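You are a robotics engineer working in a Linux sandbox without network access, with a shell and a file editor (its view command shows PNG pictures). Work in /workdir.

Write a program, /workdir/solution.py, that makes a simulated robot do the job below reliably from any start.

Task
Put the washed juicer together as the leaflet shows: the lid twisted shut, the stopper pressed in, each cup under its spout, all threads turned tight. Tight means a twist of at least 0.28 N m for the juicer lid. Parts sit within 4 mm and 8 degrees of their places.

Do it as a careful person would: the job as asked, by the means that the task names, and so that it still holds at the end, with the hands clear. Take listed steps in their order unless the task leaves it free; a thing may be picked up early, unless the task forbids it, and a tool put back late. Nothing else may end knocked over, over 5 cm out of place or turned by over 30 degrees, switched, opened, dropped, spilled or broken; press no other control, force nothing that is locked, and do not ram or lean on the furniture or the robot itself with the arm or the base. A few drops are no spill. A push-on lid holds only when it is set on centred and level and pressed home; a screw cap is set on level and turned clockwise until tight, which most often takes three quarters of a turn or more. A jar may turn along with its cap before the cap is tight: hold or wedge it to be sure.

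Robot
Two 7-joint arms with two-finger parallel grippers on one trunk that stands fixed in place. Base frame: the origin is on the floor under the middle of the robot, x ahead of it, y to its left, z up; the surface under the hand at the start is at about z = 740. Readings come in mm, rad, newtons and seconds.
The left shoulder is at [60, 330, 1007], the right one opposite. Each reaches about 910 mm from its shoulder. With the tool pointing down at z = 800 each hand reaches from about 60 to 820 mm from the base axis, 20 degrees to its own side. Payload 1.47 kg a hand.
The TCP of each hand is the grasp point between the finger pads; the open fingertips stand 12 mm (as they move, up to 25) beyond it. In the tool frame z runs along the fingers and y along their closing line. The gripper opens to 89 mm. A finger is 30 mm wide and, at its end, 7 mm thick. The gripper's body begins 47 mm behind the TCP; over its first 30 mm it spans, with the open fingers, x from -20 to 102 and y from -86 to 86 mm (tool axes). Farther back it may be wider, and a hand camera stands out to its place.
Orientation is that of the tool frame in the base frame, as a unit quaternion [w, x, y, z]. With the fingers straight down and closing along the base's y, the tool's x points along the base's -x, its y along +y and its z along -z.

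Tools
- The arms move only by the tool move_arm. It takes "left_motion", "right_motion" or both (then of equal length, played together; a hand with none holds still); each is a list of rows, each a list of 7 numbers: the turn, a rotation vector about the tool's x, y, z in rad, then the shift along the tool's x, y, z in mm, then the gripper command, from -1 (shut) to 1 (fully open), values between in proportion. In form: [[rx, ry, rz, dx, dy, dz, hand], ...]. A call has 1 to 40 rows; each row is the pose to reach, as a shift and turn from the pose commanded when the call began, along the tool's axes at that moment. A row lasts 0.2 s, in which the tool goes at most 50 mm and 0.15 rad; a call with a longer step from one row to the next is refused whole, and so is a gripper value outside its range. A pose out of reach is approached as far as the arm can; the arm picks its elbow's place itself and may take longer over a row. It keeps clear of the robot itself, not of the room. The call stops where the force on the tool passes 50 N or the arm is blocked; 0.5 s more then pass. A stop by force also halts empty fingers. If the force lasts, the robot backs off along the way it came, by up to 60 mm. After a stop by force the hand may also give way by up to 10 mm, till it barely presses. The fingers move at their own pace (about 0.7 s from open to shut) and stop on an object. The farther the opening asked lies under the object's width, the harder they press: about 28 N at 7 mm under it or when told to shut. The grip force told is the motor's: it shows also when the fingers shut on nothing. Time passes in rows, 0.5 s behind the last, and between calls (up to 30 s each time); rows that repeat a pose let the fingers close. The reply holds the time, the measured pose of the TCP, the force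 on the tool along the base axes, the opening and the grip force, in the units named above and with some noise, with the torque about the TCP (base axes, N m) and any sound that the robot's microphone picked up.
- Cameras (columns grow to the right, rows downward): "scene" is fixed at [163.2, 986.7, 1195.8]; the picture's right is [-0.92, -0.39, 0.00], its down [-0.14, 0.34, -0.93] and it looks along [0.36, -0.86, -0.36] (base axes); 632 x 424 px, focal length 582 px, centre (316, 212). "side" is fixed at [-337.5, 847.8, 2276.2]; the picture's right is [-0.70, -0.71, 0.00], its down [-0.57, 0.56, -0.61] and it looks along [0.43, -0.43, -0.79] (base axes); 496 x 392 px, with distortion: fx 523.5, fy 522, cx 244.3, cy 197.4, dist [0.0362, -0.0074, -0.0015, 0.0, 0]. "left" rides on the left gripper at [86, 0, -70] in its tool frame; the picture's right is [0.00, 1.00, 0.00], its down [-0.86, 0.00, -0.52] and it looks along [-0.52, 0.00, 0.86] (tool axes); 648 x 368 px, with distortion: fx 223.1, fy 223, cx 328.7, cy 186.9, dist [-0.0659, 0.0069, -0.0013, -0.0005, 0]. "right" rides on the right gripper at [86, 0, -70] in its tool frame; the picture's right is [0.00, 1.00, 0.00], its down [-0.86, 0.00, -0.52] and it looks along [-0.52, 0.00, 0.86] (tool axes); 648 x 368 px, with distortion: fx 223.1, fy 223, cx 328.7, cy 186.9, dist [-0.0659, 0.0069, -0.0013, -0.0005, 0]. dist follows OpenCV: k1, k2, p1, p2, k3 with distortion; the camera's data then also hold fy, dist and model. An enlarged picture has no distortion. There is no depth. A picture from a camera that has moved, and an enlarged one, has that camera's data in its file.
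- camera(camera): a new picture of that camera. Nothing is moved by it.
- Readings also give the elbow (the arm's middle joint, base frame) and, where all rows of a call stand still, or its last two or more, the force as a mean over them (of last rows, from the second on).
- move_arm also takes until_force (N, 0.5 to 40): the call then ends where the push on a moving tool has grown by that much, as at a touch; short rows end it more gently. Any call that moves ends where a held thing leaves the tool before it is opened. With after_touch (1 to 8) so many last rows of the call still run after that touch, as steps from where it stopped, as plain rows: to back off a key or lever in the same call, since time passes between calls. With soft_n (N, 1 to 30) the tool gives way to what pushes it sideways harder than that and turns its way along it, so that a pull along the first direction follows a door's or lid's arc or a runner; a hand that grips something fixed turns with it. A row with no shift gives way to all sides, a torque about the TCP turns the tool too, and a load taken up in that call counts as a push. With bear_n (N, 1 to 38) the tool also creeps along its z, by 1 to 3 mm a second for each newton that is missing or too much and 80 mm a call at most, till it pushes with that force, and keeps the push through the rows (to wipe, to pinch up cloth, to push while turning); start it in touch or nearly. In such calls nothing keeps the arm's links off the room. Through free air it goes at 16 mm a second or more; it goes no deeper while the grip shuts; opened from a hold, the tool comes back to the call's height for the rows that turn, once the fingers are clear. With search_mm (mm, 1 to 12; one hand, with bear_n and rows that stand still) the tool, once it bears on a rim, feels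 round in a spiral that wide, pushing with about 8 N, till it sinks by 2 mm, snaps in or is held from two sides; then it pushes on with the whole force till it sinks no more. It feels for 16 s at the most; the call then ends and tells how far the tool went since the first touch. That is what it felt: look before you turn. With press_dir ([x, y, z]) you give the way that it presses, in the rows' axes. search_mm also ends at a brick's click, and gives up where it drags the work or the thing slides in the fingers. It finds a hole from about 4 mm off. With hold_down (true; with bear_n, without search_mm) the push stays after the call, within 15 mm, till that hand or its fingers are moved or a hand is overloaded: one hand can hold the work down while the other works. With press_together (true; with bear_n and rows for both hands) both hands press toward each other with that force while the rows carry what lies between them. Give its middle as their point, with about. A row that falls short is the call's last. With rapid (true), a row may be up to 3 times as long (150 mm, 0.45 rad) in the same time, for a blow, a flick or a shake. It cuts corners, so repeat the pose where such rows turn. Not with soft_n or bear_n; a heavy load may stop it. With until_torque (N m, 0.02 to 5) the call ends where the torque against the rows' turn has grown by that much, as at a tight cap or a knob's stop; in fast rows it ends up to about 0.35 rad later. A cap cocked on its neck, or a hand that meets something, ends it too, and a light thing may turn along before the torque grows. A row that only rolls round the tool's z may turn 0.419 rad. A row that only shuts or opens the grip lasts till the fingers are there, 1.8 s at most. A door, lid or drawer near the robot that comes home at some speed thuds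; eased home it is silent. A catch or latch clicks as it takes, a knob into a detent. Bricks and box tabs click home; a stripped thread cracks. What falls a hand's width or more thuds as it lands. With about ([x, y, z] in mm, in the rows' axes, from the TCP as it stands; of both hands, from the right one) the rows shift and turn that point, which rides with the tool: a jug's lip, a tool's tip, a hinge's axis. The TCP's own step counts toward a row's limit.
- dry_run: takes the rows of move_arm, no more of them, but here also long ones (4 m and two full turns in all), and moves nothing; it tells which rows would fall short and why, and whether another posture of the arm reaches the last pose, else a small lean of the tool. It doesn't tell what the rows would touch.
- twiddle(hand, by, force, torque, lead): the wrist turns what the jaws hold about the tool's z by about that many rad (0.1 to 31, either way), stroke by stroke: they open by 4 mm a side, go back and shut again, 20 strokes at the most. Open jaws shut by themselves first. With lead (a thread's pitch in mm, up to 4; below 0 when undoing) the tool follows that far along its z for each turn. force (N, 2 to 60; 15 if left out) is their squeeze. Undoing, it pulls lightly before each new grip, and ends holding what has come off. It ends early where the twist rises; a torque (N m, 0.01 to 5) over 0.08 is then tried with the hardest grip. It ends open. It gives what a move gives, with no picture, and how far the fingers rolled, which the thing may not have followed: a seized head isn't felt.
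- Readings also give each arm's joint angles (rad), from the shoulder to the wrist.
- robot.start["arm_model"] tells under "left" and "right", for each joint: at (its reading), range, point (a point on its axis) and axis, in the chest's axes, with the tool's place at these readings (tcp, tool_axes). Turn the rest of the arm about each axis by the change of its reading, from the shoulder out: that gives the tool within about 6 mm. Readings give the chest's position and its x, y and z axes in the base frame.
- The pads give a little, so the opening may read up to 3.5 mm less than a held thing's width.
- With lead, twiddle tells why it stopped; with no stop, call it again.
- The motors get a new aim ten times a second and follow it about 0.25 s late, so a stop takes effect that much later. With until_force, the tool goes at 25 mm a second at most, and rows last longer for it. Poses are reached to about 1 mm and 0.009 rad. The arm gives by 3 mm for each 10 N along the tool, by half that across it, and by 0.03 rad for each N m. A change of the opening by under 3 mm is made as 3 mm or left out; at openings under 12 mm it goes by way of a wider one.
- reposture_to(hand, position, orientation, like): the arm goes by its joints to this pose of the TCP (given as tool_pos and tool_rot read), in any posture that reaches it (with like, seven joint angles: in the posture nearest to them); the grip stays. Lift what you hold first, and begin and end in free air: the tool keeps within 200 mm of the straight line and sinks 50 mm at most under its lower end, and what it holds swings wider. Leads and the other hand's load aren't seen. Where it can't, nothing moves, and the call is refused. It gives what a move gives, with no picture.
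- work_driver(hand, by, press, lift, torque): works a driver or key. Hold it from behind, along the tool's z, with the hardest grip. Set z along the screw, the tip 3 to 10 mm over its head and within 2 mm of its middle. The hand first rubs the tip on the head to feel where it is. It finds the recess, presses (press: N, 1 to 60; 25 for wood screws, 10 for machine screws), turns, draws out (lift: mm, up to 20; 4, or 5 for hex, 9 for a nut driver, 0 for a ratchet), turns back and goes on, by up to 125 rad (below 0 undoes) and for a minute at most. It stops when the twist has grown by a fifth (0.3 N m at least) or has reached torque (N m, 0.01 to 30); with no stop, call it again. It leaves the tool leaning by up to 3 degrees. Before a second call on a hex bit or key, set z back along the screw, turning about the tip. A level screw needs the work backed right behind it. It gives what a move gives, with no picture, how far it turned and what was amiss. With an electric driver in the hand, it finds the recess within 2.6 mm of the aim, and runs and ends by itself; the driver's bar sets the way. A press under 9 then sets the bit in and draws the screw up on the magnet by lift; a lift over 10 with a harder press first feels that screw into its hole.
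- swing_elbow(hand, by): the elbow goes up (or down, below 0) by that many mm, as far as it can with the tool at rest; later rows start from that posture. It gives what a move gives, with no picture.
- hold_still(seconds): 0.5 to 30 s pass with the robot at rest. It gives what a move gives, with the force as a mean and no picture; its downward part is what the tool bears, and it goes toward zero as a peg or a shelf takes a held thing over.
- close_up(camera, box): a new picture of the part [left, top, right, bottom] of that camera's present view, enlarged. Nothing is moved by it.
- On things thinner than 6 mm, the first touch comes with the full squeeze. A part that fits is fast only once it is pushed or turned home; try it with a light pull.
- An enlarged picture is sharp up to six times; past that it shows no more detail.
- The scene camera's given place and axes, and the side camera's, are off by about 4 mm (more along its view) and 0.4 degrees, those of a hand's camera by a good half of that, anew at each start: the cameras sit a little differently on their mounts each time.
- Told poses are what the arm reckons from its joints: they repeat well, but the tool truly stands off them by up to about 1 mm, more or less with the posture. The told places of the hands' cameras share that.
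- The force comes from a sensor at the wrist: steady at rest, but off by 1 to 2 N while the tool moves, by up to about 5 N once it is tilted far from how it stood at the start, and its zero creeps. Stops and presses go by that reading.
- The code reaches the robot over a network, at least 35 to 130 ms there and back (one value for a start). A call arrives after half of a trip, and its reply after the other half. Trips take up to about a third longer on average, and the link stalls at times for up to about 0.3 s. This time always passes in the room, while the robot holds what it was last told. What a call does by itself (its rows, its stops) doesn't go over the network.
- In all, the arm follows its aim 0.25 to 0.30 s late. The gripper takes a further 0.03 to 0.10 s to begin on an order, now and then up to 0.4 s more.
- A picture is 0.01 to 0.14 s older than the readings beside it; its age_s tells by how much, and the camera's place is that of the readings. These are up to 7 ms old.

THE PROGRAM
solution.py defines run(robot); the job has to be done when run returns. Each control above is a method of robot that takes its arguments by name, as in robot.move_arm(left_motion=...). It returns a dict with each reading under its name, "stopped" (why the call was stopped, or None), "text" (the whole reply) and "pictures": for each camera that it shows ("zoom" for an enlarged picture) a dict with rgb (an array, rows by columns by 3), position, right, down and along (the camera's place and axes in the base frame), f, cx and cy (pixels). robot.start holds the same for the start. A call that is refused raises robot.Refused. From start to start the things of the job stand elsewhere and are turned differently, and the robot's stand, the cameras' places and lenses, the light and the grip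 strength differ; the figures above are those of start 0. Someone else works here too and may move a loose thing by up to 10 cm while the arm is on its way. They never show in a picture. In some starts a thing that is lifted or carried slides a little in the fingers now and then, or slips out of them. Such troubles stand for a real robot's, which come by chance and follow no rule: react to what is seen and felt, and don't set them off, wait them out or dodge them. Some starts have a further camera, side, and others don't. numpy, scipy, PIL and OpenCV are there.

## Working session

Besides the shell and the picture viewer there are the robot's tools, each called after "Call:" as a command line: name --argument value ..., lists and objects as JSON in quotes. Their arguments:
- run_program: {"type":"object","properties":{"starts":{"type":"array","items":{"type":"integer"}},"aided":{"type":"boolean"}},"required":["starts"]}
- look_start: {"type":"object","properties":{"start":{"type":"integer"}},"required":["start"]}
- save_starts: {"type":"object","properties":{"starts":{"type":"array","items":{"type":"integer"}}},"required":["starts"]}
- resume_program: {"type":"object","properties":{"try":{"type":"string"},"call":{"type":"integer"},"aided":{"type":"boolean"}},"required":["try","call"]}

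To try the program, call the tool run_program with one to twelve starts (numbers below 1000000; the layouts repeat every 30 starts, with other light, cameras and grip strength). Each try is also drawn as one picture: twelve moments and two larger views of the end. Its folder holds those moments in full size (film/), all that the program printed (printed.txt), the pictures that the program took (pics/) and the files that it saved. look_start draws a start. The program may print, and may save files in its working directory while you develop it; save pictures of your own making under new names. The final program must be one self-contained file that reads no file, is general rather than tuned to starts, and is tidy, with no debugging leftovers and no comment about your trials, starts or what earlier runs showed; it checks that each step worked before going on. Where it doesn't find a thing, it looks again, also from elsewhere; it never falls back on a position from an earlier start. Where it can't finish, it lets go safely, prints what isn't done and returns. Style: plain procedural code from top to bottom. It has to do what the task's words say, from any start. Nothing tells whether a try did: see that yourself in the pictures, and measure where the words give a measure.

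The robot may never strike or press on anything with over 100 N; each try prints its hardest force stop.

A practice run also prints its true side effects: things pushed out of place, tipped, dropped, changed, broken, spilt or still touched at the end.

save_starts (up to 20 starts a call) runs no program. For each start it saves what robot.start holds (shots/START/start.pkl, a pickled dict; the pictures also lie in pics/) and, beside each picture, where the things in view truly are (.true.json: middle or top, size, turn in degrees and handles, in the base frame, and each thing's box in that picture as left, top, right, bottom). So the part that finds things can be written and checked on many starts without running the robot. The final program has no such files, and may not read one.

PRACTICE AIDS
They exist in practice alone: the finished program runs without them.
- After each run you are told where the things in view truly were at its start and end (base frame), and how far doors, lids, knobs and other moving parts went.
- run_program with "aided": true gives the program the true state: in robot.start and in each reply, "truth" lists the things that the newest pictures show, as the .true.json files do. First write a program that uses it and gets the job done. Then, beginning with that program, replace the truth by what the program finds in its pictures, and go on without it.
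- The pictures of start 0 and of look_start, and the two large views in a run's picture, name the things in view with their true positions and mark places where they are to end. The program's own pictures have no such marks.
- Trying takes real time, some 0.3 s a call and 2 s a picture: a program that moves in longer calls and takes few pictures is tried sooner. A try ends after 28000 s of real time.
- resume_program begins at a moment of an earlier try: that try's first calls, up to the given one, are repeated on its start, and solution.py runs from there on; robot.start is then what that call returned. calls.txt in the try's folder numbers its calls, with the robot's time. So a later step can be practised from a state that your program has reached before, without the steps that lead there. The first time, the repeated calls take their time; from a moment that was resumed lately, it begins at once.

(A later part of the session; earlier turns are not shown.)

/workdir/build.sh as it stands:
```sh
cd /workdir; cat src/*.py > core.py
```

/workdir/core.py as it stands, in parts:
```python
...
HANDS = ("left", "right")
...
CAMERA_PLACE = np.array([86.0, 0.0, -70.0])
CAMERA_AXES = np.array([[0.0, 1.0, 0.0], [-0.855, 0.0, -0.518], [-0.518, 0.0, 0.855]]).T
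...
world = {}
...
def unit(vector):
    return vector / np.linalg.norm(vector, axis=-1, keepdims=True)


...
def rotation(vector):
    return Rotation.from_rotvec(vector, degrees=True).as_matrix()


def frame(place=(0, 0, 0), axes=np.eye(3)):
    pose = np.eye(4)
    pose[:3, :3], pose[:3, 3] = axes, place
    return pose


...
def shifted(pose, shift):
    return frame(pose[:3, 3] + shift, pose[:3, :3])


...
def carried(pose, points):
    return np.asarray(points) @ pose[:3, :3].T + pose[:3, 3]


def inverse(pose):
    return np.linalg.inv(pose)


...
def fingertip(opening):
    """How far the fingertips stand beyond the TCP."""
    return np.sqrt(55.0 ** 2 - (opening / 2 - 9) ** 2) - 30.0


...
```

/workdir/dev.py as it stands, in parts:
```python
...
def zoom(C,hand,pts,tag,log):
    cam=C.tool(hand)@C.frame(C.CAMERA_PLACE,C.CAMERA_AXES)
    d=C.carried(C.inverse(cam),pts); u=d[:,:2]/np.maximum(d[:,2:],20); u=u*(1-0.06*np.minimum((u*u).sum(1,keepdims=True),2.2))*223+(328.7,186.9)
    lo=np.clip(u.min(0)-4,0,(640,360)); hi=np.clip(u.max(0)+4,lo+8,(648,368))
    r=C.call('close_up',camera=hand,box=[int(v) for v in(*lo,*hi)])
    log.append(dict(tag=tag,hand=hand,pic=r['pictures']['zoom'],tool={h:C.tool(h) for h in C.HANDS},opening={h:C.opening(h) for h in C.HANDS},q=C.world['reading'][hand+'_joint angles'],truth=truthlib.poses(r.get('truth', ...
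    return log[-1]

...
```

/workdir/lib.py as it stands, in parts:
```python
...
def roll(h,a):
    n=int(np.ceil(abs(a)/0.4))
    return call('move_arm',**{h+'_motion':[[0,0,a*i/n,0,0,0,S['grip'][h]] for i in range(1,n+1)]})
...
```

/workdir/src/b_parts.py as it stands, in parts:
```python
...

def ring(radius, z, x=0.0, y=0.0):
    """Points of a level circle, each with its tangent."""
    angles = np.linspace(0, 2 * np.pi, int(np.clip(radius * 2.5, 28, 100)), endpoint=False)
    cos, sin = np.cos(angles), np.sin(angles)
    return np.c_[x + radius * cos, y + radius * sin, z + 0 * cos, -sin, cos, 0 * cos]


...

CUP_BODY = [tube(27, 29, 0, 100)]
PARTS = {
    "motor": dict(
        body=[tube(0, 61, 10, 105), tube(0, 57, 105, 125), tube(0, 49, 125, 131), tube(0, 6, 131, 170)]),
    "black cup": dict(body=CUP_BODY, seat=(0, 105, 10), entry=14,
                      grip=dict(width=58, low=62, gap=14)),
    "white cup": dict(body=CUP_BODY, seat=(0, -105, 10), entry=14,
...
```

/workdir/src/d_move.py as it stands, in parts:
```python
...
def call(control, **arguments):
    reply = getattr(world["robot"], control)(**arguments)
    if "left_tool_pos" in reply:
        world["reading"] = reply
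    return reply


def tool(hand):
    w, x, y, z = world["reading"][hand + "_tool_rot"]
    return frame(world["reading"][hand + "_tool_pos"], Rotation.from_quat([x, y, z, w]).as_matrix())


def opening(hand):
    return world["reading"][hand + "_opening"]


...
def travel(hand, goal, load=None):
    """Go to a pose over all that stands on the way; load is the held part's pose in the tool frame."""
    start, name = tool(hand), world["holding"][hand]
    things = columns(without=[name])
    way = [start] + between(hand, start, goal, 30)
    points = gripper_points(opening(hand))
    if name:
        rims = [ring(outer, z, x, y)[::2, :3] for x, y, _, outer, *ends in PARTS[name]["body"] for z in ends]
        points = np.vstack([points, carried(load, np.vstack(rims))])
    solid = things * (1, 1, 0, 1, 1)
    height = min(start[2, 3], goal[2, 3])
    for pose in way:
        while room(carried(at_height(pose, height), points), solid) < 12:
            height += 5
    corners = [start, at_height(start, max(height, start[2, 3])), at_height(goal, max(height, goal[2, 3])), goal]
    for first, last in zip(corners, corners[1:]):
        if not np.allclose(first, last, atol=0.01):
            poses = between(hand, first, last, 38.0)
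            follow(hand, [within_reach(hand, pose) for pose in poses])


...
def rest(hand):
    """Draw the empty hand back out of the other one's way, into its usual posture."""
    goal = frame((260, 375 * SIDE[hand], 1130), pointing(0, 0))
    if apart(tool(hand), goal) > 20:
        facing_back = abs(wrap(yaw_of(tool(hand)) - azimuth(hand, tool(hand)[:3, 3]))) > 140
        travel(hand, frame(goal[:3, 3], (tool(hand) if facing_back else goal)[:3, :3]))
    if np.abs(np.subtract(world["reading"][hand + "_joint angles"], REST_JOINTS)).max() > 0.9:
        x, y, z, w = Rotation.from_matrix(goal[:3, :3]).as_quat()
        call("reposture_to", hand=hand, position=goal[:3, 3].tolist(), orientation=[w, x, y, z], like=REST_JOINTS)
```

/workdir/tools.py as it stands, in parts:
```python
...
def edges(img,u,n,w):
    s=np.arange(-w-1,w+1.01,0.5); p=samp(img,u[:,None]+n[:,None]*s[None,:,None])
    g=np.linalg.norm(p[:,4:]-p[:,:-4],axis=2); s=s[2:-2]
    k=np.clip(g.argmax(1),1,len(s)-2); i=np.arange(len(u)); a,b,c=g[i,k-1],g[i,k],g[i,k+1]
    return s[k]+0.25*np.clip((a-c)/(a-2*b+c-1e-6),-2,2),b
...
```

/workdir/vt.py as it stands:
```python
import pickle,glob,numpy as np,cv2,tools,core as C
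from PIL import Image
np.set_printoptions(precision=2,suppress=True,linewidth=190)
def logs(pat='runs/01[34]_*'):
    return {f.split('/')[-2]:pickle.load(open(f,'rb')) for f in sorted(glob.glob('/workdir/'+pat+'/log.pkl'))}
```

View /workdir/m.png

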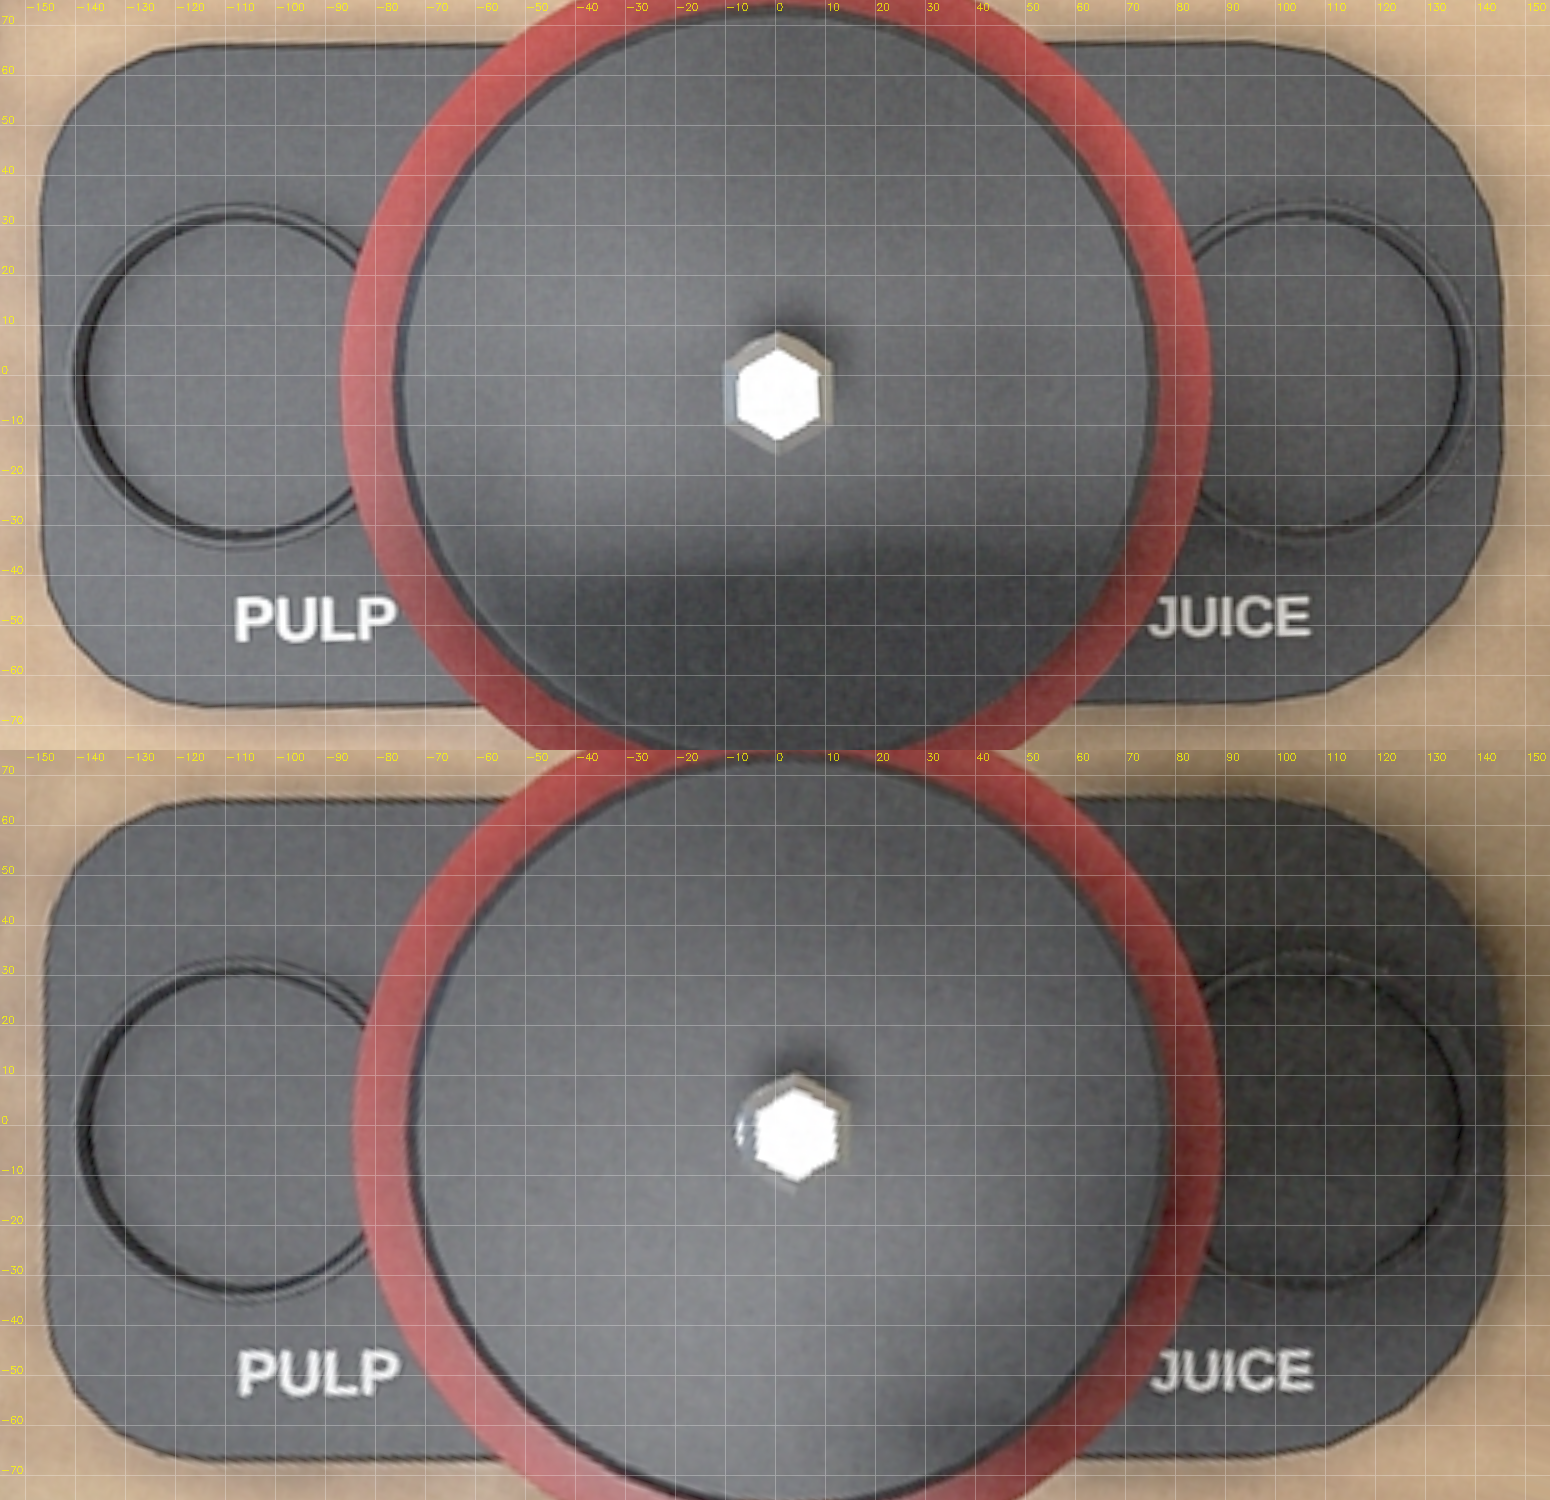

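```bash
cd /workdir && python3 - <<'E'
s=open('src/b_parts.py').read()
a=s.index('def ring'); b=s.index('CUP_BODY')
s=s[:a]+'''def outline(corners, z, facing=0, spacing=2.5):
    """Edge points along a level, anticlockwise polygon: rows of place, tangent and facing.

    An edge with facing 1 counts only where its outside faces the camera, with -1 only elsewhere.
    """
    rows = []
    for start, end in zip(np.array(corners, float), np.roll(corners, -1, axis=0)):
        count = max(1, round(np.linalg.norm(end - start) / spacing))
        dx, dy = unit(end - start)
        rows += [(*(start + (end - start) * (k + 0.5) / count), z, dx, dy, 0, facing * dy, -facing * dx, 0)
                 for k in range(count)]
    return np.array(rows)


def arc(radius, angles, x=0.0, y=0.0):
    return np.c_[x + radius * np.cos(np.radians(angles)), y + radius * np.sin(np.radians(angles))]


def ring(radius, z, facing=0, x=0.0, y=0.0):
    count = int(np.clip(radius * 2.5, 32, 100))
    return outline(arc(radius / np.cos(np.pi / count), np.arange(count) * 360 / count, x, y), z, facing, 100)


def oblong(half_x, half_y, x=0.0, y=0.0):
    return np.array([(1, 1), (-1, 1), (-1, -1), (1, -1)]) * (half_x, half_y) + (x, y)


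def tube(inner, outer, bottom, top, x=0.0, y=0.0):
    return (x, y, inner, outer, bottom, top)


QUARTER = np.linspace(0, 90, 6)
PLATE = np.vstack([arc(32, QUARTER, 34, 113), arc(32, QUARTER + 90, -34, 113),
                   arc(50, QUARTER + 180, -16, -95), arc(50, QUARTER + 270, 16, -95)])
HEXAGON = np.arange(6) * 60
'''+s[b:]
open('src/b_parts.py','w').write(s)
s=open('src/d_move.py').read()
s=s.replace("ring(outer, z, x, y)[::2, :3]","ring(outer, z, 0, x, y)[::2, :3]")
open('src/d_move.py','w').write(s)
E
cat > src/e_see.py <<'E'
# ---------------------------------------------------------------- seeing

def make_view(hand, picture):
    """A picture with all that is needed to hold models against it."""
    told = frame(picture["position"], np.c_[picture["right"], picture["down"], picture["along"]])
    rgb = picture["rgb"].astype(np.float32)
    image = cv2.GaussianBlur(np.sqrt(rgb + 6), (0, 0), 1.0)
    noise = np.median(np.linalg.norm(image[2:] - image[:-2], axis=2)) + 0.03
    return dict(hand=hand, told=told, camera=told @ world["mount"][hand], rgb=rgb, image=image, noise=noise,
                focal=picture["f"], centre=np.array([picture["cx"], picture["cy"]]),
                grippers=[(tool(each), opening(each)) for each in HANDS])


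def look(hand, points):
    """An enlarged picture of these points from the hand's camera."""
    local = carried(inverse(tool(hand) @ frame(CAMERA_PLACE, CAMERA_AXES)), points)
    rays = local[:, :2] / np.maximum(local[:, 2:], 20)
    rays *= 1 - 0.06 * np.minimum((rays ** 2).sum(axis=1, keepdims=True), 2.2)
    lens = world["lens"][hand]
    pixels = rays * lens["f"] + (lens["cx"], lens["cy"])
    size = np.array(lens["rgb"].shape[1::-1])
    low = np.clip(pixels.min(axis=0) - 4, 0, size - 30)
    high = np.clip(pixels.max(axis=0) + 4, low + 30, size)
    reply = call("close_up", camera=hand, box=[int(value) for value in (*low, *high)])
    return make_view(hand, reply["pictures"]["zoom"])


def project(view, points, camera=None):
    local = carried(inverse(view["camera"] if camera is None else camera), points)
    return local[..., :2] / np.maximum(local[..., 2:], 1) * view["focal"] + view["centre"]


def sample(image, pixels):
    """The image's values at these pixels; zero outside it."""
    flat = pixels.reshape(-1, 2).astype(np.float32)
    grid = np.resize(flat, (len(flat) // 1000 + 1, 1000, 2))
    values = cv2.remap(image, grid, None, cv2.INTER_LINEAR).reshape(-1, image.shape[2])
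    return values[:len(flat)].reshape(*pixels.shape[:-1], -1)


def in_picture(view, pixels):
    return ((pixels > 5) & (pixels < np.array(view["image"].shape[1::-1]) - 6)).all(axis=-1)


def unhidden(view, points, things):
    """Which points the camera sees past the grippers and past these (name, pose) things."""
    eye = view["camera"][:3, 3]
    rays = points[:, None] + unit(eye - points)[:, None] * np.arange(1.5, 220, 2.0)[:, None]
    blocked = np.zeros(rays.shape[:2], bool)
    for pose, width in view["grippers"]:
        x, y, z = np.abs(carried(inverse(shifted(pose, pose[:3, 2] * fingertip(width))), rays)).transpose(2, 0, 1)
        behind = (rays - pose[:3, 3]) @ pose[:3, 2] < fingertip(width) + 1
        blocked |= behind & (x < 17) & (y > width / 2 - 1) & (y < width / 2 + 16) & (z < 50)
        blocked |= behind & (x < 24) & (y < 60 + 0.36 * width) & (z > 47)
    for name, pose in things:
        local = carried(inverse(pose), rays)
        for x, y, inner, outer, bottom, top in PARTS[name].get("opaque", PARTS[name]["body"]):
            away = np.hypot(local[..., 0] - x, local[..., 1] - y)
            blocked |= (away >= inner) & (away < outer - 0.3) & (local[..., 2] > bottom) & (local[..., 2] < top - 0.3)
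    before_eye = (eye - rays) @ view["camera"][:3, 2] < 0
    return ~(blocked & before_eye).any(axis=1) & in_picture(view, project(view, points))


def seen_edges(view, edges, pose, things):
    """The edge points, in the model's frame, that show in this view."""
    points = carried(pose, edges[:, :3])
    facing = np.sum((edges[:, 6:] @ pose[:3, :3].T) * (view["camera"][:3, 3] - points), axis=1) >= 0
    return edges[facing][unhidden(view, points[facing], things)]


def edge_pixels(view, edges, pose, shifts=0.0):
    """Where edge points fall in the picture, and the direction across the edge there."""
    points = carried(pose, edges[:, :3]) + shifts
    pixels = project(view, points)
    along = unit(project(view, points + edges[:, 3:6] @ pose[:3, :3].T) - pixels + 1e-9)
    return pixels, along[..., ::-1] * (1, -1)


def edge_scores(view, edges, pose, shifts, step):
    """For each shift of the model, how well the picture's edges run along it: 0 by chance, 1 at best."""
    scale = view["focal"] / np.linalg.norm(carried(pose, edges[:, :3].mean(axis=0)) - view["camera"][:3, 3])
    blur = max(0.6, 0.5 * step * scale)
    dy, dx = np.gradient(view["image"], axis=(0, 1))
    xx, yy, xy = (cv2.GaussianBlur((a * b).sum(axis=2), (0, 0), blur) for a, b in ((dx, dx), (dy, dy), (dx, dy)))
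    field = np.dstack([xx - yy, 2 * xy]) / (xx + yy + 2 * view["noise"] ** 2)[..., None]
    pixels, across = edge_pixels(view, edges, pose, np.asarray(shifts)[:, None])
    found = sample(field.astype(np.float32), pixels)
    return (found[..., 0] * (across[..., 0] ** 2 - across[..., 1] ** 2) + found[..., 1] * 2 * across.prod(axis=-1)).mean(axis=1)


def match_edges(view, edges, pose, reach):
    """For each edge point, the nearest strong edge of the picture within reach across it."""
    pixels, across = edge_pixels(view, edges, pose)
    scale = view["focal"] / carried(inverse(view["camera"]) @ pose, edges[:, :3])[:, 2]
    widths = np.maximum(reach * scale, 1.6)[:, None]
    steps = np.arange(-np.ceil(widths.max()) - 1.5, np.ceil(widths.max()) + 1.6, 0.5)
    line = pixels[:, None] + across[:, None] * steps[:, None]
    profile = sum(sample(view["image"], line + across[:, None, ::-1] * (aside, -aside)) for aside in (-2, 0, 2)) / 3
    slope = np.linalg.norm(profile[:, 4:] - profile[:, :-4], axis=2) / view["noise"]
    before, here, after, steps = slope[:, :-2], slope[:, 1:-1], slope[:, 2:], steps[3:-3]
    peaks = (here > before) & (here >= after) & (here > 2.2) & (np.abs(steps) <= widths)
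    best = (peaks * np.sqrt(here) * np.exp(-(steps / widths) ** 2)).argmax(axis=1)
    before, here, after, found = (values[np.arange(len(edges)), best] for values in (before, here, after, peaks))
    offset = steps[best] + 0.25 * (before - after) / np.minimum(before - 2 * here + after, -1e-6) * found
    weight = found * np.minimum(1, np.sqrt(here / 8)) / scale
    return pixels + across * offset[:, None], across * weight[:, None], found & (np.abs(offset) < np.maximum(0.8 * scale, 1.2))


def nudged(pose, change):
    return pose @ frame(change[:3], rotation(change[3:6]))


def refine(views, edges, pose, spread, things, mount_spread=np.zeros(6), reaches=(3.0, 2.0, 1.2, 0.8)):
    """Fit a model's pose to the views, and the camera's mount too if it is given a spread.

    spread tells how far the pose may be off along and about its own axes. things(pose) lists what may hide
    the edges. Returns the pose, the mount's correction and each view's share of edge points that were found.
    """
    spreads = np.r_[spread, mount_spread]
    cameras = [view["camera"] for view in views]
    shown = [seen_edges(view, edges, pose, things(pose)) for view in views]
    views = [dict(view) for view in views]
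    change, shares = np.zeros(12), [0.0] * len(views)
    if min(map(len, shown)) < 8:
        return pose, np.eye(4), shares

    def misses(values, matches):
        moved, mount = nudged(pose, values * spreads), nudged(np.eye(4), (values * spreads)[6:])
        return np.concatenate([np.sum((project(view, carried(moved, points[:, :3]), camera @ mount) - aim) * across, axis=1)
                               for view, camera, points, (aim, across, _) in zip(views, cameras, shown, matches)])

    for reach in (*reaches, reaches[-1]):
        for view, camera in zip(views, cameras):
            view["camera"] = nudged(camera, (change * spreads)[6:])
        matches = [match_edges(view, points, nudged(pose, change * spreads), reach) for view, points in zip(views, shown)]
        shares = [found.mean() for _, _, found in matches]
        for _ in range(3):
            miss = misses(change, matches)
            slopes = np.array([(misses(change + 1e-3 * axis, matches) - miss) / 1e-3 if size else 0 * miss
                               for axis, size in zip(np.eye(12), spreads)])
            weighted = slopes / (1 + (miss / (0.3 * reach)) ** 2)
            change = change - np.linalg.solve(weighted @ slopes.T + np.eye(12), weighted @ miss + change)
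    return nudged(pose, change * spreads), nudged(np.eye(4), (change * spreads)[6:]), shares


E
sh build.sh
cat >> vt.py <<'E'
from scipy.spatial.transform import Rotation as Rot
def view(l,mount=None,fromtool=False):
    C.world['mount']={l['hand']:np.eye(4) if mount is None else mount}
    r={}
    for h in C.HANDS:
        T=l['tool'][h]; x,y,z,w=Rot.from_matrix(T[:3,:3]).as_quat(); r[h+'_tool_pos']=T[:3,3]; r[h+'_tool_rot']=[w,x,y,z]; r[h+'_opening']=l['opening'][h]
    C.world['reading']=r
    v=C.make_view(l['hand'],l['pic'])
    if fromtool: v['camera']=l['tool'][l['hand']]@C.frame(C.CAMERA_PLACE,C.CAMERA_AXES)@C.world['mount'][l['hand']]
    return v
def six(T): return np.r_[T[:3,3],Rot.from_matrix(T[:3,:3]).as_rotvec(degrees=True)]
def overlay(v,edges,pose,things=(),gain=1.5,txt=None):
    im=np.clip(255*(v['rgb']/255.)**(1/gain),0,255).astype(np.uint8).copy()
    e=C.seen_edges(v,edges,pose,things)
    if len(e):
        _,_,ok=C.match_edges(v,e,pose,0.8)
        for u,o in zip(C.project(v,C.carried(pose,e[:,:3])),ok):
            a,b=int(round(u[0])),int(round(u[1])); im[b:b+2,a:a+2]=(0,255,0) if o else (255,0,255)
    if txt: cv2.putText(im,txt,(3,14),0,0.5,(255,255,0),1)
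    return im
E
cat > t1.py <<'E'
from vt import *
L=logs()
G={'plate top':C.outline(C.PLATE,9.5,-1,5),'plate foot':C.outline(C.PLATE,0,1,5),'disc top':C.ring(50,130,-1),'disc foot':C.ring(50,125,1),'hex':C.outline(C.arc(5.3,C.HEXAGON),170,0,1.3),'key':C.outline(C.oblong(4,6,-54),131,0,2)}
E=np.vstack(list(G.values()))
ims=[]
for k,(P,log) in L.items():
    for h in C.HANDS:
      for ft in(False,True):
        ls=[l for l in log if l['tag']=='cal' and l['hand']==h]
        vs=[view(l,None,ft) for l in ls]
        T,M,sh=C.refine(vs,E,P['motor'],[3,3,3,0,0,2],lambda p:[('motor',p)],[3,3,4,.4,.4,.4],(5,4,3,2,1.2,.8))
        print(k,h,ft,six(C.inverse(P['motor'])@T),six(M),np.array(sh))
        if not ft and len(ims)<10 and h=='left': ims+=[overlay(view(l,M),E,T,[('motor',T)]) for l in ls]
tools.grid(ims[:9],3,'m.png')
E
time python3 t1.py
```

```text
013_start18 left False [-0.85  0.51 -0.6   0.    0.    0.18] [ 0.25 -1.55  0.2   0.02  0.13 -0.02] [0.93 0.95 0.98 0.94 0.94]
013_start18 left True [-0.68  0.1  -1.35  0.    0.    0.4 ] [ 0.33 -1.38  0.92  0.04  0.11 -0.18] [0.95 0.94 0.97 0.94 0.93]
013_start18 right False [ 0.53 -0.57 -1.94  0.    0.   -0.24] [-0.25 -3.47 -2.72  0.2  -0.02  0.51] [0.97 0.93 0.95 0.85 0.76]
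013_start18 right True [-0.87 -0.5  -2.16  0.    0.    0.18] [-1.31 -2.71 -1.11  0.24  0.19  0.23] [0.96 0.93 0.94 0.95 0.91]
013_start9 left False [-0.75  0.82 -0.16  0.    0.   -0.28] [ 1.87  0.42 -1.03 -0.18 -0.12  0.12] [0.97 0.97 0.98 0.94 0.96]
013_start9 left True [-0.43 -0.25 -0.94  0.    0.   -0.14] [ 1.89  0.29 -0.63 -0.19 -0.11  0.05] [0.98 0.98 0.98 0.94 0.96]
013_start9 right False [-1.05  0.29 -1.54  0.    0.   -0.43] [ 0.13 -2.99 -0.18 -0.49  0.13  0.23] [0.95 0.48 0.97 0.95 0.89]
013_start9 right True [-0.88  0.97 -1.05  0.    0.   -0.22] [ 0.41 -2.45 -0.7  -0.35  0.06  0.11] [0.96 0.95 0.94 0.95 0.9 ]
014_start22 left False [ 0.06 -1.03 -0.71  0.    0.    0.2 ] [ 2.33  2.1   0.23 -0.25  0.1   0.17] [0.98 0.96 0.95 0.94 0.97]
014_start22 left True [ 0.19 -0.43 -1.    0.    0.    0.51] [ 2.38  2.49  0.44 -0.25  0.13 -0.12] [0.98 0.96 0.98 0.91 0.97]
014_start22 right False [-0.32 -0.51 -1.35  0.    0.    0.43] [-1.04  1.63  0.35 -0.13 -0.13 -0.14] [0.93 0.95 0.98 0.98 0.92]
014_start22 right True [-0.28 -1.15 -0.42  0.    0.    0.34] [-1.22  2.29 -0.27 -0.03 -0.08 -0.06] [0.93 0.95 0.96 0.98 0.91]
014_start28 left False [ 0.29 -1.55  1.54  0.    0.   -0.46] [-0.59  1.27 -3.13 -0.34  0.13  0.1 ] [0.97 0.94 0.96 0.95 0.93]
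014_start28 left True [-0.76 -1.14  0.34  0.    0.   -0.51] [-0.63  1.65 -2.29 -0.24  0.17  0.15] [0.95 0.93 0.92 0.95 0.93]
014_start28 right False [-1.22 -1.07 -1.8   0.    0.   -0.07] [ 1.7   0.47  3.03 -0.07  0.12 -0.23] [0.89 0.96 0.95 0.96 0.89]
014_start28 right True [-1.2  -0.93  0.33  0.    0.   -0.39] [ 1.92  1.15  1.09 -0.04  0.06  0.05] [0.92 0.95 0.95 0.96 0.87]
014_start8 left False [ 0.69 -0.61 -0.25  0.    0.    0.16] [ 2.79 -0.61 -3.25 -0.11 -0.14  0.12] [0.95 0.96 0.98 0.94 0.96]
014_start8 left True [ 0.67  0.12 -0.41  0.    0.    0.49] [ 2.38 -0.13 -3.35 -0.04 -0.02 -0.17] [0.96 0.95 0.97 0.94 0.96]
014_start8 right False [-0.04 -0.17 -1.    0.    0.    0.01] [ 0.22 -0.75  5.36 -0.15  0.08  0.19] [0.96 0.95 0.97 0.94 0.94]
014_start8 right True [ 0.31 -0.38  0.02  0.    0.    0.31] [-0.18 -0.79  4.37 -0.12  0.13 -0.12] [0.99 0.95 0.97 0.96 0.9 ]
real	0m5.628s
user	0m5.473s
sys	0m0.287s
```

View /workdir/m.png

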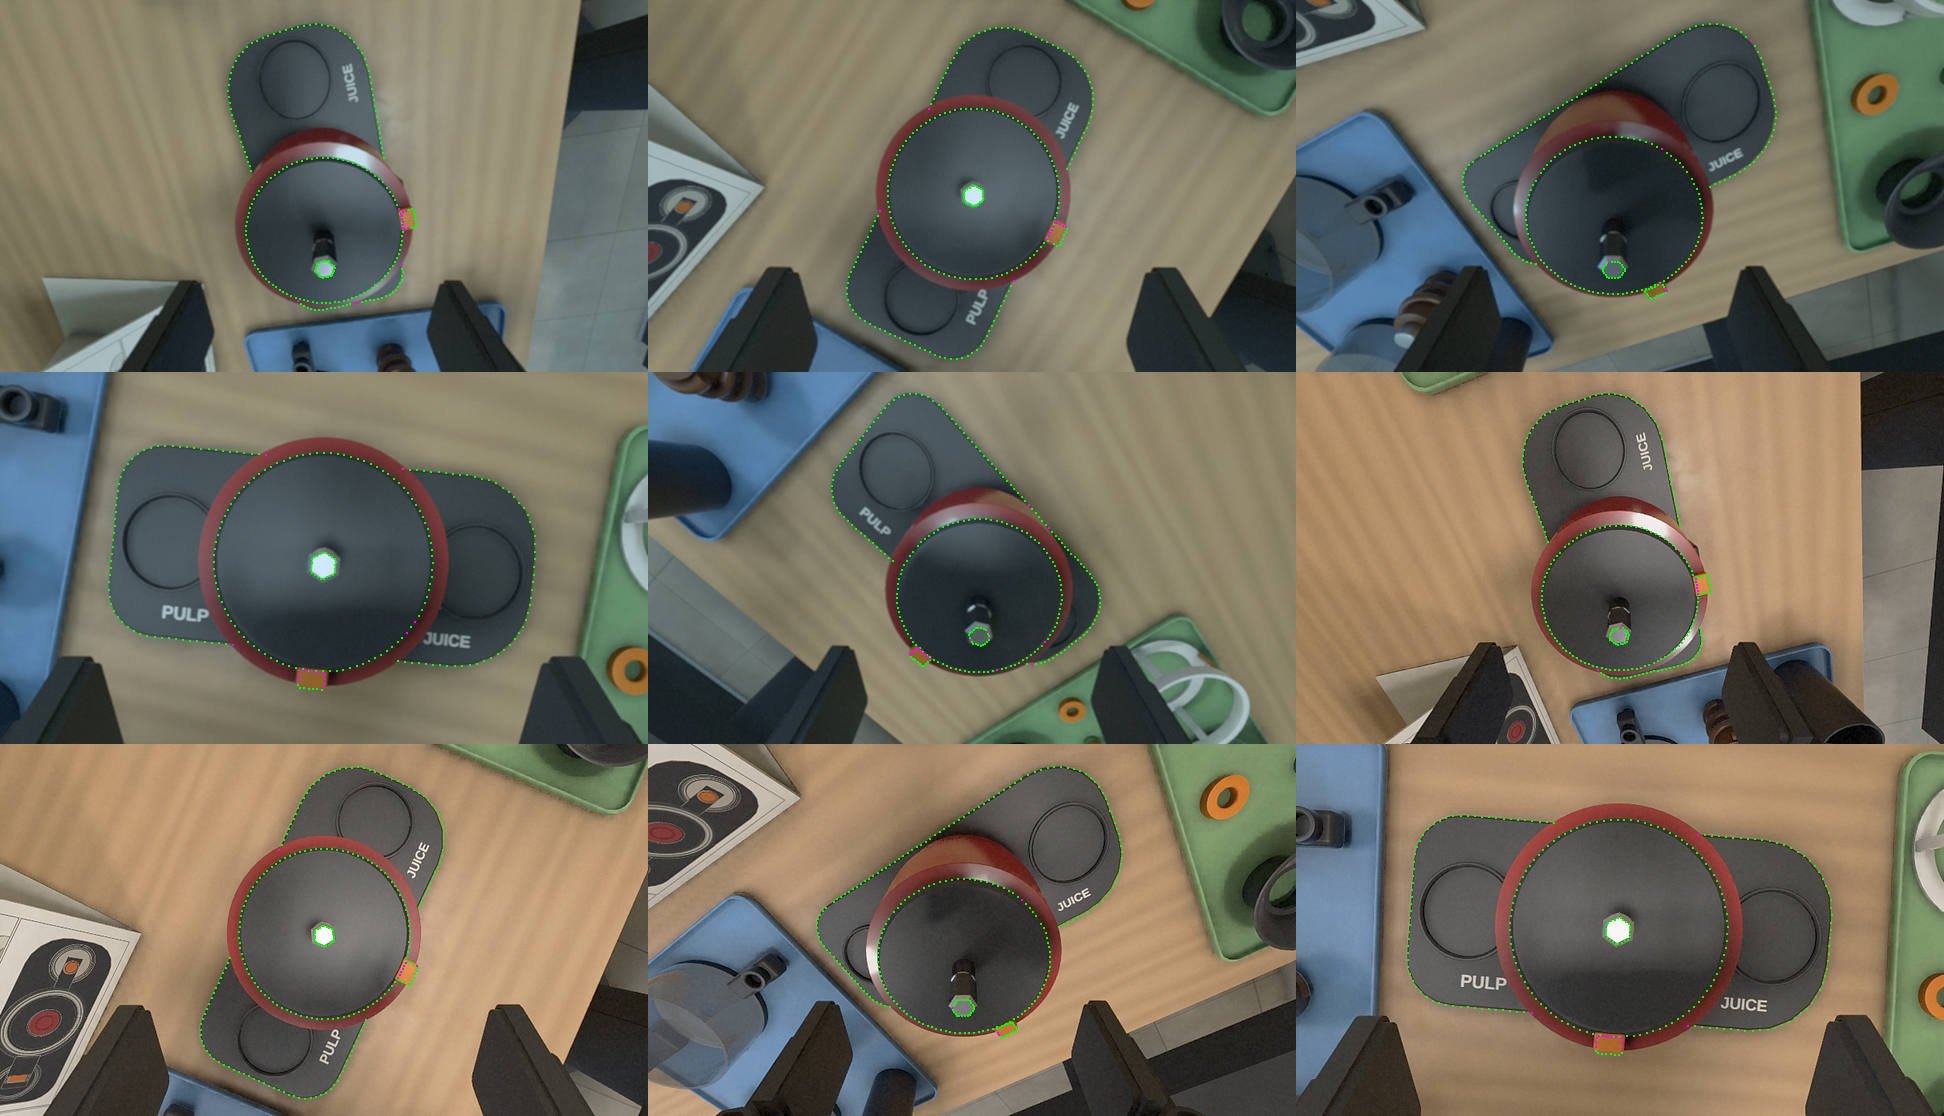

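```bash
cd /workdir; ls; ls src; cat build.sh; cat src/a_base.py src/b_parts.py
```

```text
__pycache__
build.sh
core.py
dev.py
kin.py
lib.py
lst.py
lst2.py
lst3.py
m.png
m2.png
m_left.png
m_right.png
mont.py
pics
runs
shots
solution.py
src
start0
t1.py
t2.py
t3.py
t4.py
t5.py
t6.py
tools.py
tplan.py
truthlib.py
vt.py
a_base.py
b_parts.py
c_plan.py
d_move.py
e_see.py
cd /workdir; cat src/*.py > core.py
"""Put a slow juicer together in the order of its leaflet.

Lengths are in mm and angles in degrees unless a name says otherwise. A pose is
a 4 x 4 matrix. A part's frame lies in the middle of its foot with z up; the
motor's x points away from its switch and its y towards the pulp side.
"""
import itertools

import cv2
import numpy as np
from scipy.optimize import least_squares
from scipy.spatial.transform import Rotation

HANDS = ("left", "right")
OTHER = {"left": "right", "right": "left"}
SIDE = {"left": 1, "right": -1}
UP = np.array([0.0, 0.0, 1.0])
FULL_OPENING = 89.0
TRAY_FLOOR = 4.0
LONGEST_STRETCH = 640.0
CAMERA_PLACE = np.array([86.0, 0.0, -70.0])
CAMERA_AXES = np.array([[0.0, 1.0, 0.0], [-0.855, 0.0, -0.518], [-0.518, 0.0, 0.855]]).T
REST_JOINTS = [0.0, -0.4, 0.0, 2.1, 0.0, 1.4, 0.0]

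# What is known at the moment: filled by run() and kept up to date by every step.
world = {}


class Setback(Exception):
    """A step did not work out; the message says how."""


# ---------------------------------------------------------------- geometry

def unit(vector):
    return vector / np.linalg.norm(vector, axis=-1, keepdims=True)


def wrap(angle):
    return (angle + 180.0) % 360.0 - 180.0


def rotation(vector):
    return Rotation.from_rotvec(vector, degrees=True).as_matrix()


def frame(place=(0, 0, 0), axes=np.eye(3)):
    pose = np.eye(4)
    pose[:3, :3], pose[:3, 3] = axes, place
    return pose


def upright(place=(0, 0, 0), yaw=0.0):
    cos, sin = np.cos(np.radians(yaw)), np.sin(np.radians(yaw))
    return frame(place, [[cos, -sin, 0], [sin, cos, 0], [0, 0, 1]])


def shifted(pose, shift):
    return frame(pose[:3, 3] + shift, pose[:3, :3])


def at_height(pose, z):
    return shifted(pose, UP * (z - pose[2, 3]))


def carried(pose, points):
    return np.asarray(points) @ pose[:3, :3].T + pose[:3, 3]


def inverse(pose):
    return np.linalg.inv(pose)


def bearing(vector):
    return np.degrees(np.arctan2(vector[1], vector[0]))


def yaw_of(pose):
    return bearing(pose[:3, 0])


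def lean_of(pose):
    return np.degrees(np.arccos(min(1.0, abs(pose[2, 2]))))


def apart(first, second):
    return np.linalg.norm(first[:3, 3] - second[:3, 3])


def pointing(heading, tilt):
    """Tool axes: fingers down but tilted towards the heading, where the camera is."""
    return rotation(UP * heading) @ rotation([0, -tilt, 0]) @ np.diag([1.0, -1.0, -1.0])


# ---------------------------------------------------------------- the parts

def outline(corners, z, facing=0, spacing=2.5):
    """Edge points along a level, anticlockwise polygon: rows of place, tangent and facing.

    An edge with facing 1 counts only where its outside faces the camera, with -1 only elsewhere.
    """
    rows = []
    for start, end in zip(np.array(corners, float), np.roll(corners, -1, axis=0)):
        count = max(1, round(np.linalg.norm(end - start) / spacing))
        dx, dy = unit(end - start)
        rows += [(*(start + (end - start) * (k + 0.5) / count), z, dx, dy, 0, facing * dy, -facing * dx, 0)
                 for k in range(count)]
    return np.array(rows)


def arc(radius, angles, x=0.0, y=0.0):
    return np.c_[x + radius * np.cos(np.radians(angles)), y + radius * np.sin(np.radians(angles))]


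def ring(radius, z, facing=0, x=0.0, y=0.0):
    count = int(np.clip(radius * 2.5, 32, 100))
    return outline(arc(radius / np.cos(np.pi / count), np.arange(count) * 360 / count, x, y), z, facing, 100)


def oblong(half_x, half_y, x=0.0, y=0.0):
    return np.array([(1, 1), (-1, 1), (-1, -1), (1, -1)]) * (half_x, half_y) + (x, y)


def tube(inner, outer, bottom, top, x=0.0, y=0.0):
    return (x, y, inner, outer, bottom, top)


QUARTER = np.linspace(0, 90, 6)
PLATE = np.vstack([arc(32, QUARTER, 34, 113), arc(32, QUARTER + 90, -34, 113),
                   arc(50, QUARTER + 180, -16, -95), arc(50, QUARTER + 270, 16, -95)])
HEXAGON = np.arange(6) * 60
CUP_BODY = [tube(27, 29, 0, 100)]
PARTS = {
    "motor": dict(
        body=[tube(0, 61, 10, 105), tube(0, 57, 105, 125), tube(0, 49, 125, 131), tube(0, 6, 131, 170)]),
    "black cup": dict(body=CUP_BODY, seat=(0, 105, 10), entry=14,
                      grip=dict(width=58, low=62, gap=14)),
    "white cup": dict(body=CUP_BODY, seat=(0, -105, 10), entry=14,
                      grip=dict(width=58, low=62, gap=14)),
    "bowl": dict(
        body=[tube(55, 58, 0, 66), tube(0, 17, 10, 24, y=72), tube(0, 17, 10, 24, y=-72),
              tube(0, 15, 10, 36, y=100), tube(0, 12, 10, 36, y=-100)],
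        seat=(0, 0, 125), entry=170, symmetry=360,
        grip=dict(wall=56.5, width=4, low=42, gap=16, tilts=(0,), headings=(-30, -15, 0, 15, 30))),
    "seal": dict(body=[tube(7.5, 16, 0, 9)], seat=(0, 0, 137), entry=170,
                 grip=dict(width=32, low=1, gap=12)),
    "stopper": dict(body=[tube(0, 7, 0, 9), tube(0, 11, 9, 26)], seat=(0, -100, 152), entry=161, held_down=True,
                    grip=dict(width=22, low=12, gap=12)),
    "gate": dict(body=[tube(0, 6, 20, 36, x=x) for x in (-7, 0, 7)], seat=(0, 100, 149), entry=161,
                 symmetry=180, held_down=True,
                 grip=dict(width=12, across=26, low=22, gap=12, headings=(0, 90, 180, 270))),
    "cage": dict(body=[tube(50, 54, 55, 65), tube(43, 54, 0, 3)], seat=(0, 0, 137), entry=191, symmetry=180,
                 grip=dict(wall=52, width=5, low=55.5, gap=14,
                           headings=(30, 45, 60, 120, 135, 150, 210, 225, 240, 300, 315, 330))),
    "strainer": dict(body=[tube(45, 48, 46, 76), tube(29, 40, 0, 46)], seat=(0, 0, 137), entry=202,
                     grip=dict(wall=46.5, width=4, low=66.5, gap=14)),
    "auger": dict(body=[tube(0, 24, 8, 62), tube(0, 19, 0, 66), tube(0, 10, 66, 81)], seat=(0, 0, 146), entry=170,
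                  symmetry=360, grip=dict(width=20, low=67.5, gap=14)),
    "lid": dict(body=[tube(0, 61.5, 0, 53), tube(18.5, 22, 53, 108)], seat=(0, 0, 181), entry=191,
                grip=dict(width=44, low=58, gap=14)),
    "hopper": dict(body=[tube(18.5, 26.5, 0, 21), tube(28, 37, 21, 31), tube(38, 48, 31, 42)],
                   seat=(0, 0, 273), entry=289,
                   grip=dict(funnel=(48, 41), width=4, gap=16, tilts=(45,))),
    "pusher": dict(body=[tube(0, 17, 0, 56), tube(0, 22, 56, 60), tube(0, 13, 60, 92)], seat=(0, 0, 238), entry=295,
                   grip=dict(width=26, low=65, gap=12)),
}
ORDER = list(PARTS)[1:]


def height_of(name):
    return max(piece[5] for piece in PARTS[name]["body"])


def radius_of(name):
    return max(np.hypot(piece[0], piece[1]) + piece[3] for piece in PARTS[name]["body"])


def seat_of(name):
    return world["poses"]["motor"] @ frame(PARTS[name]["seat"])


def pose_of(name):
    """Where a part is; fitted parts ride on the motor."""
    if name in world["fitted"]:
        return world["poses"]["motor"] @ world["fitted"][name]
    return world["poses"][name]


def columns(without=()):
    """The things around as rows of x, y, inner radius, outer radius and top."""
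    rows = []
    for name in set(world["poses"]) - set(without):
        for x, y, inner, outer, _, top in PARTS[name]["body"]:
            place = carried(pose_of(name), (x, y, top))
            rows.append((place[0], place[1], inner, outer, place[2]))
    return np.array(rows).reshape(-1, 5)
```

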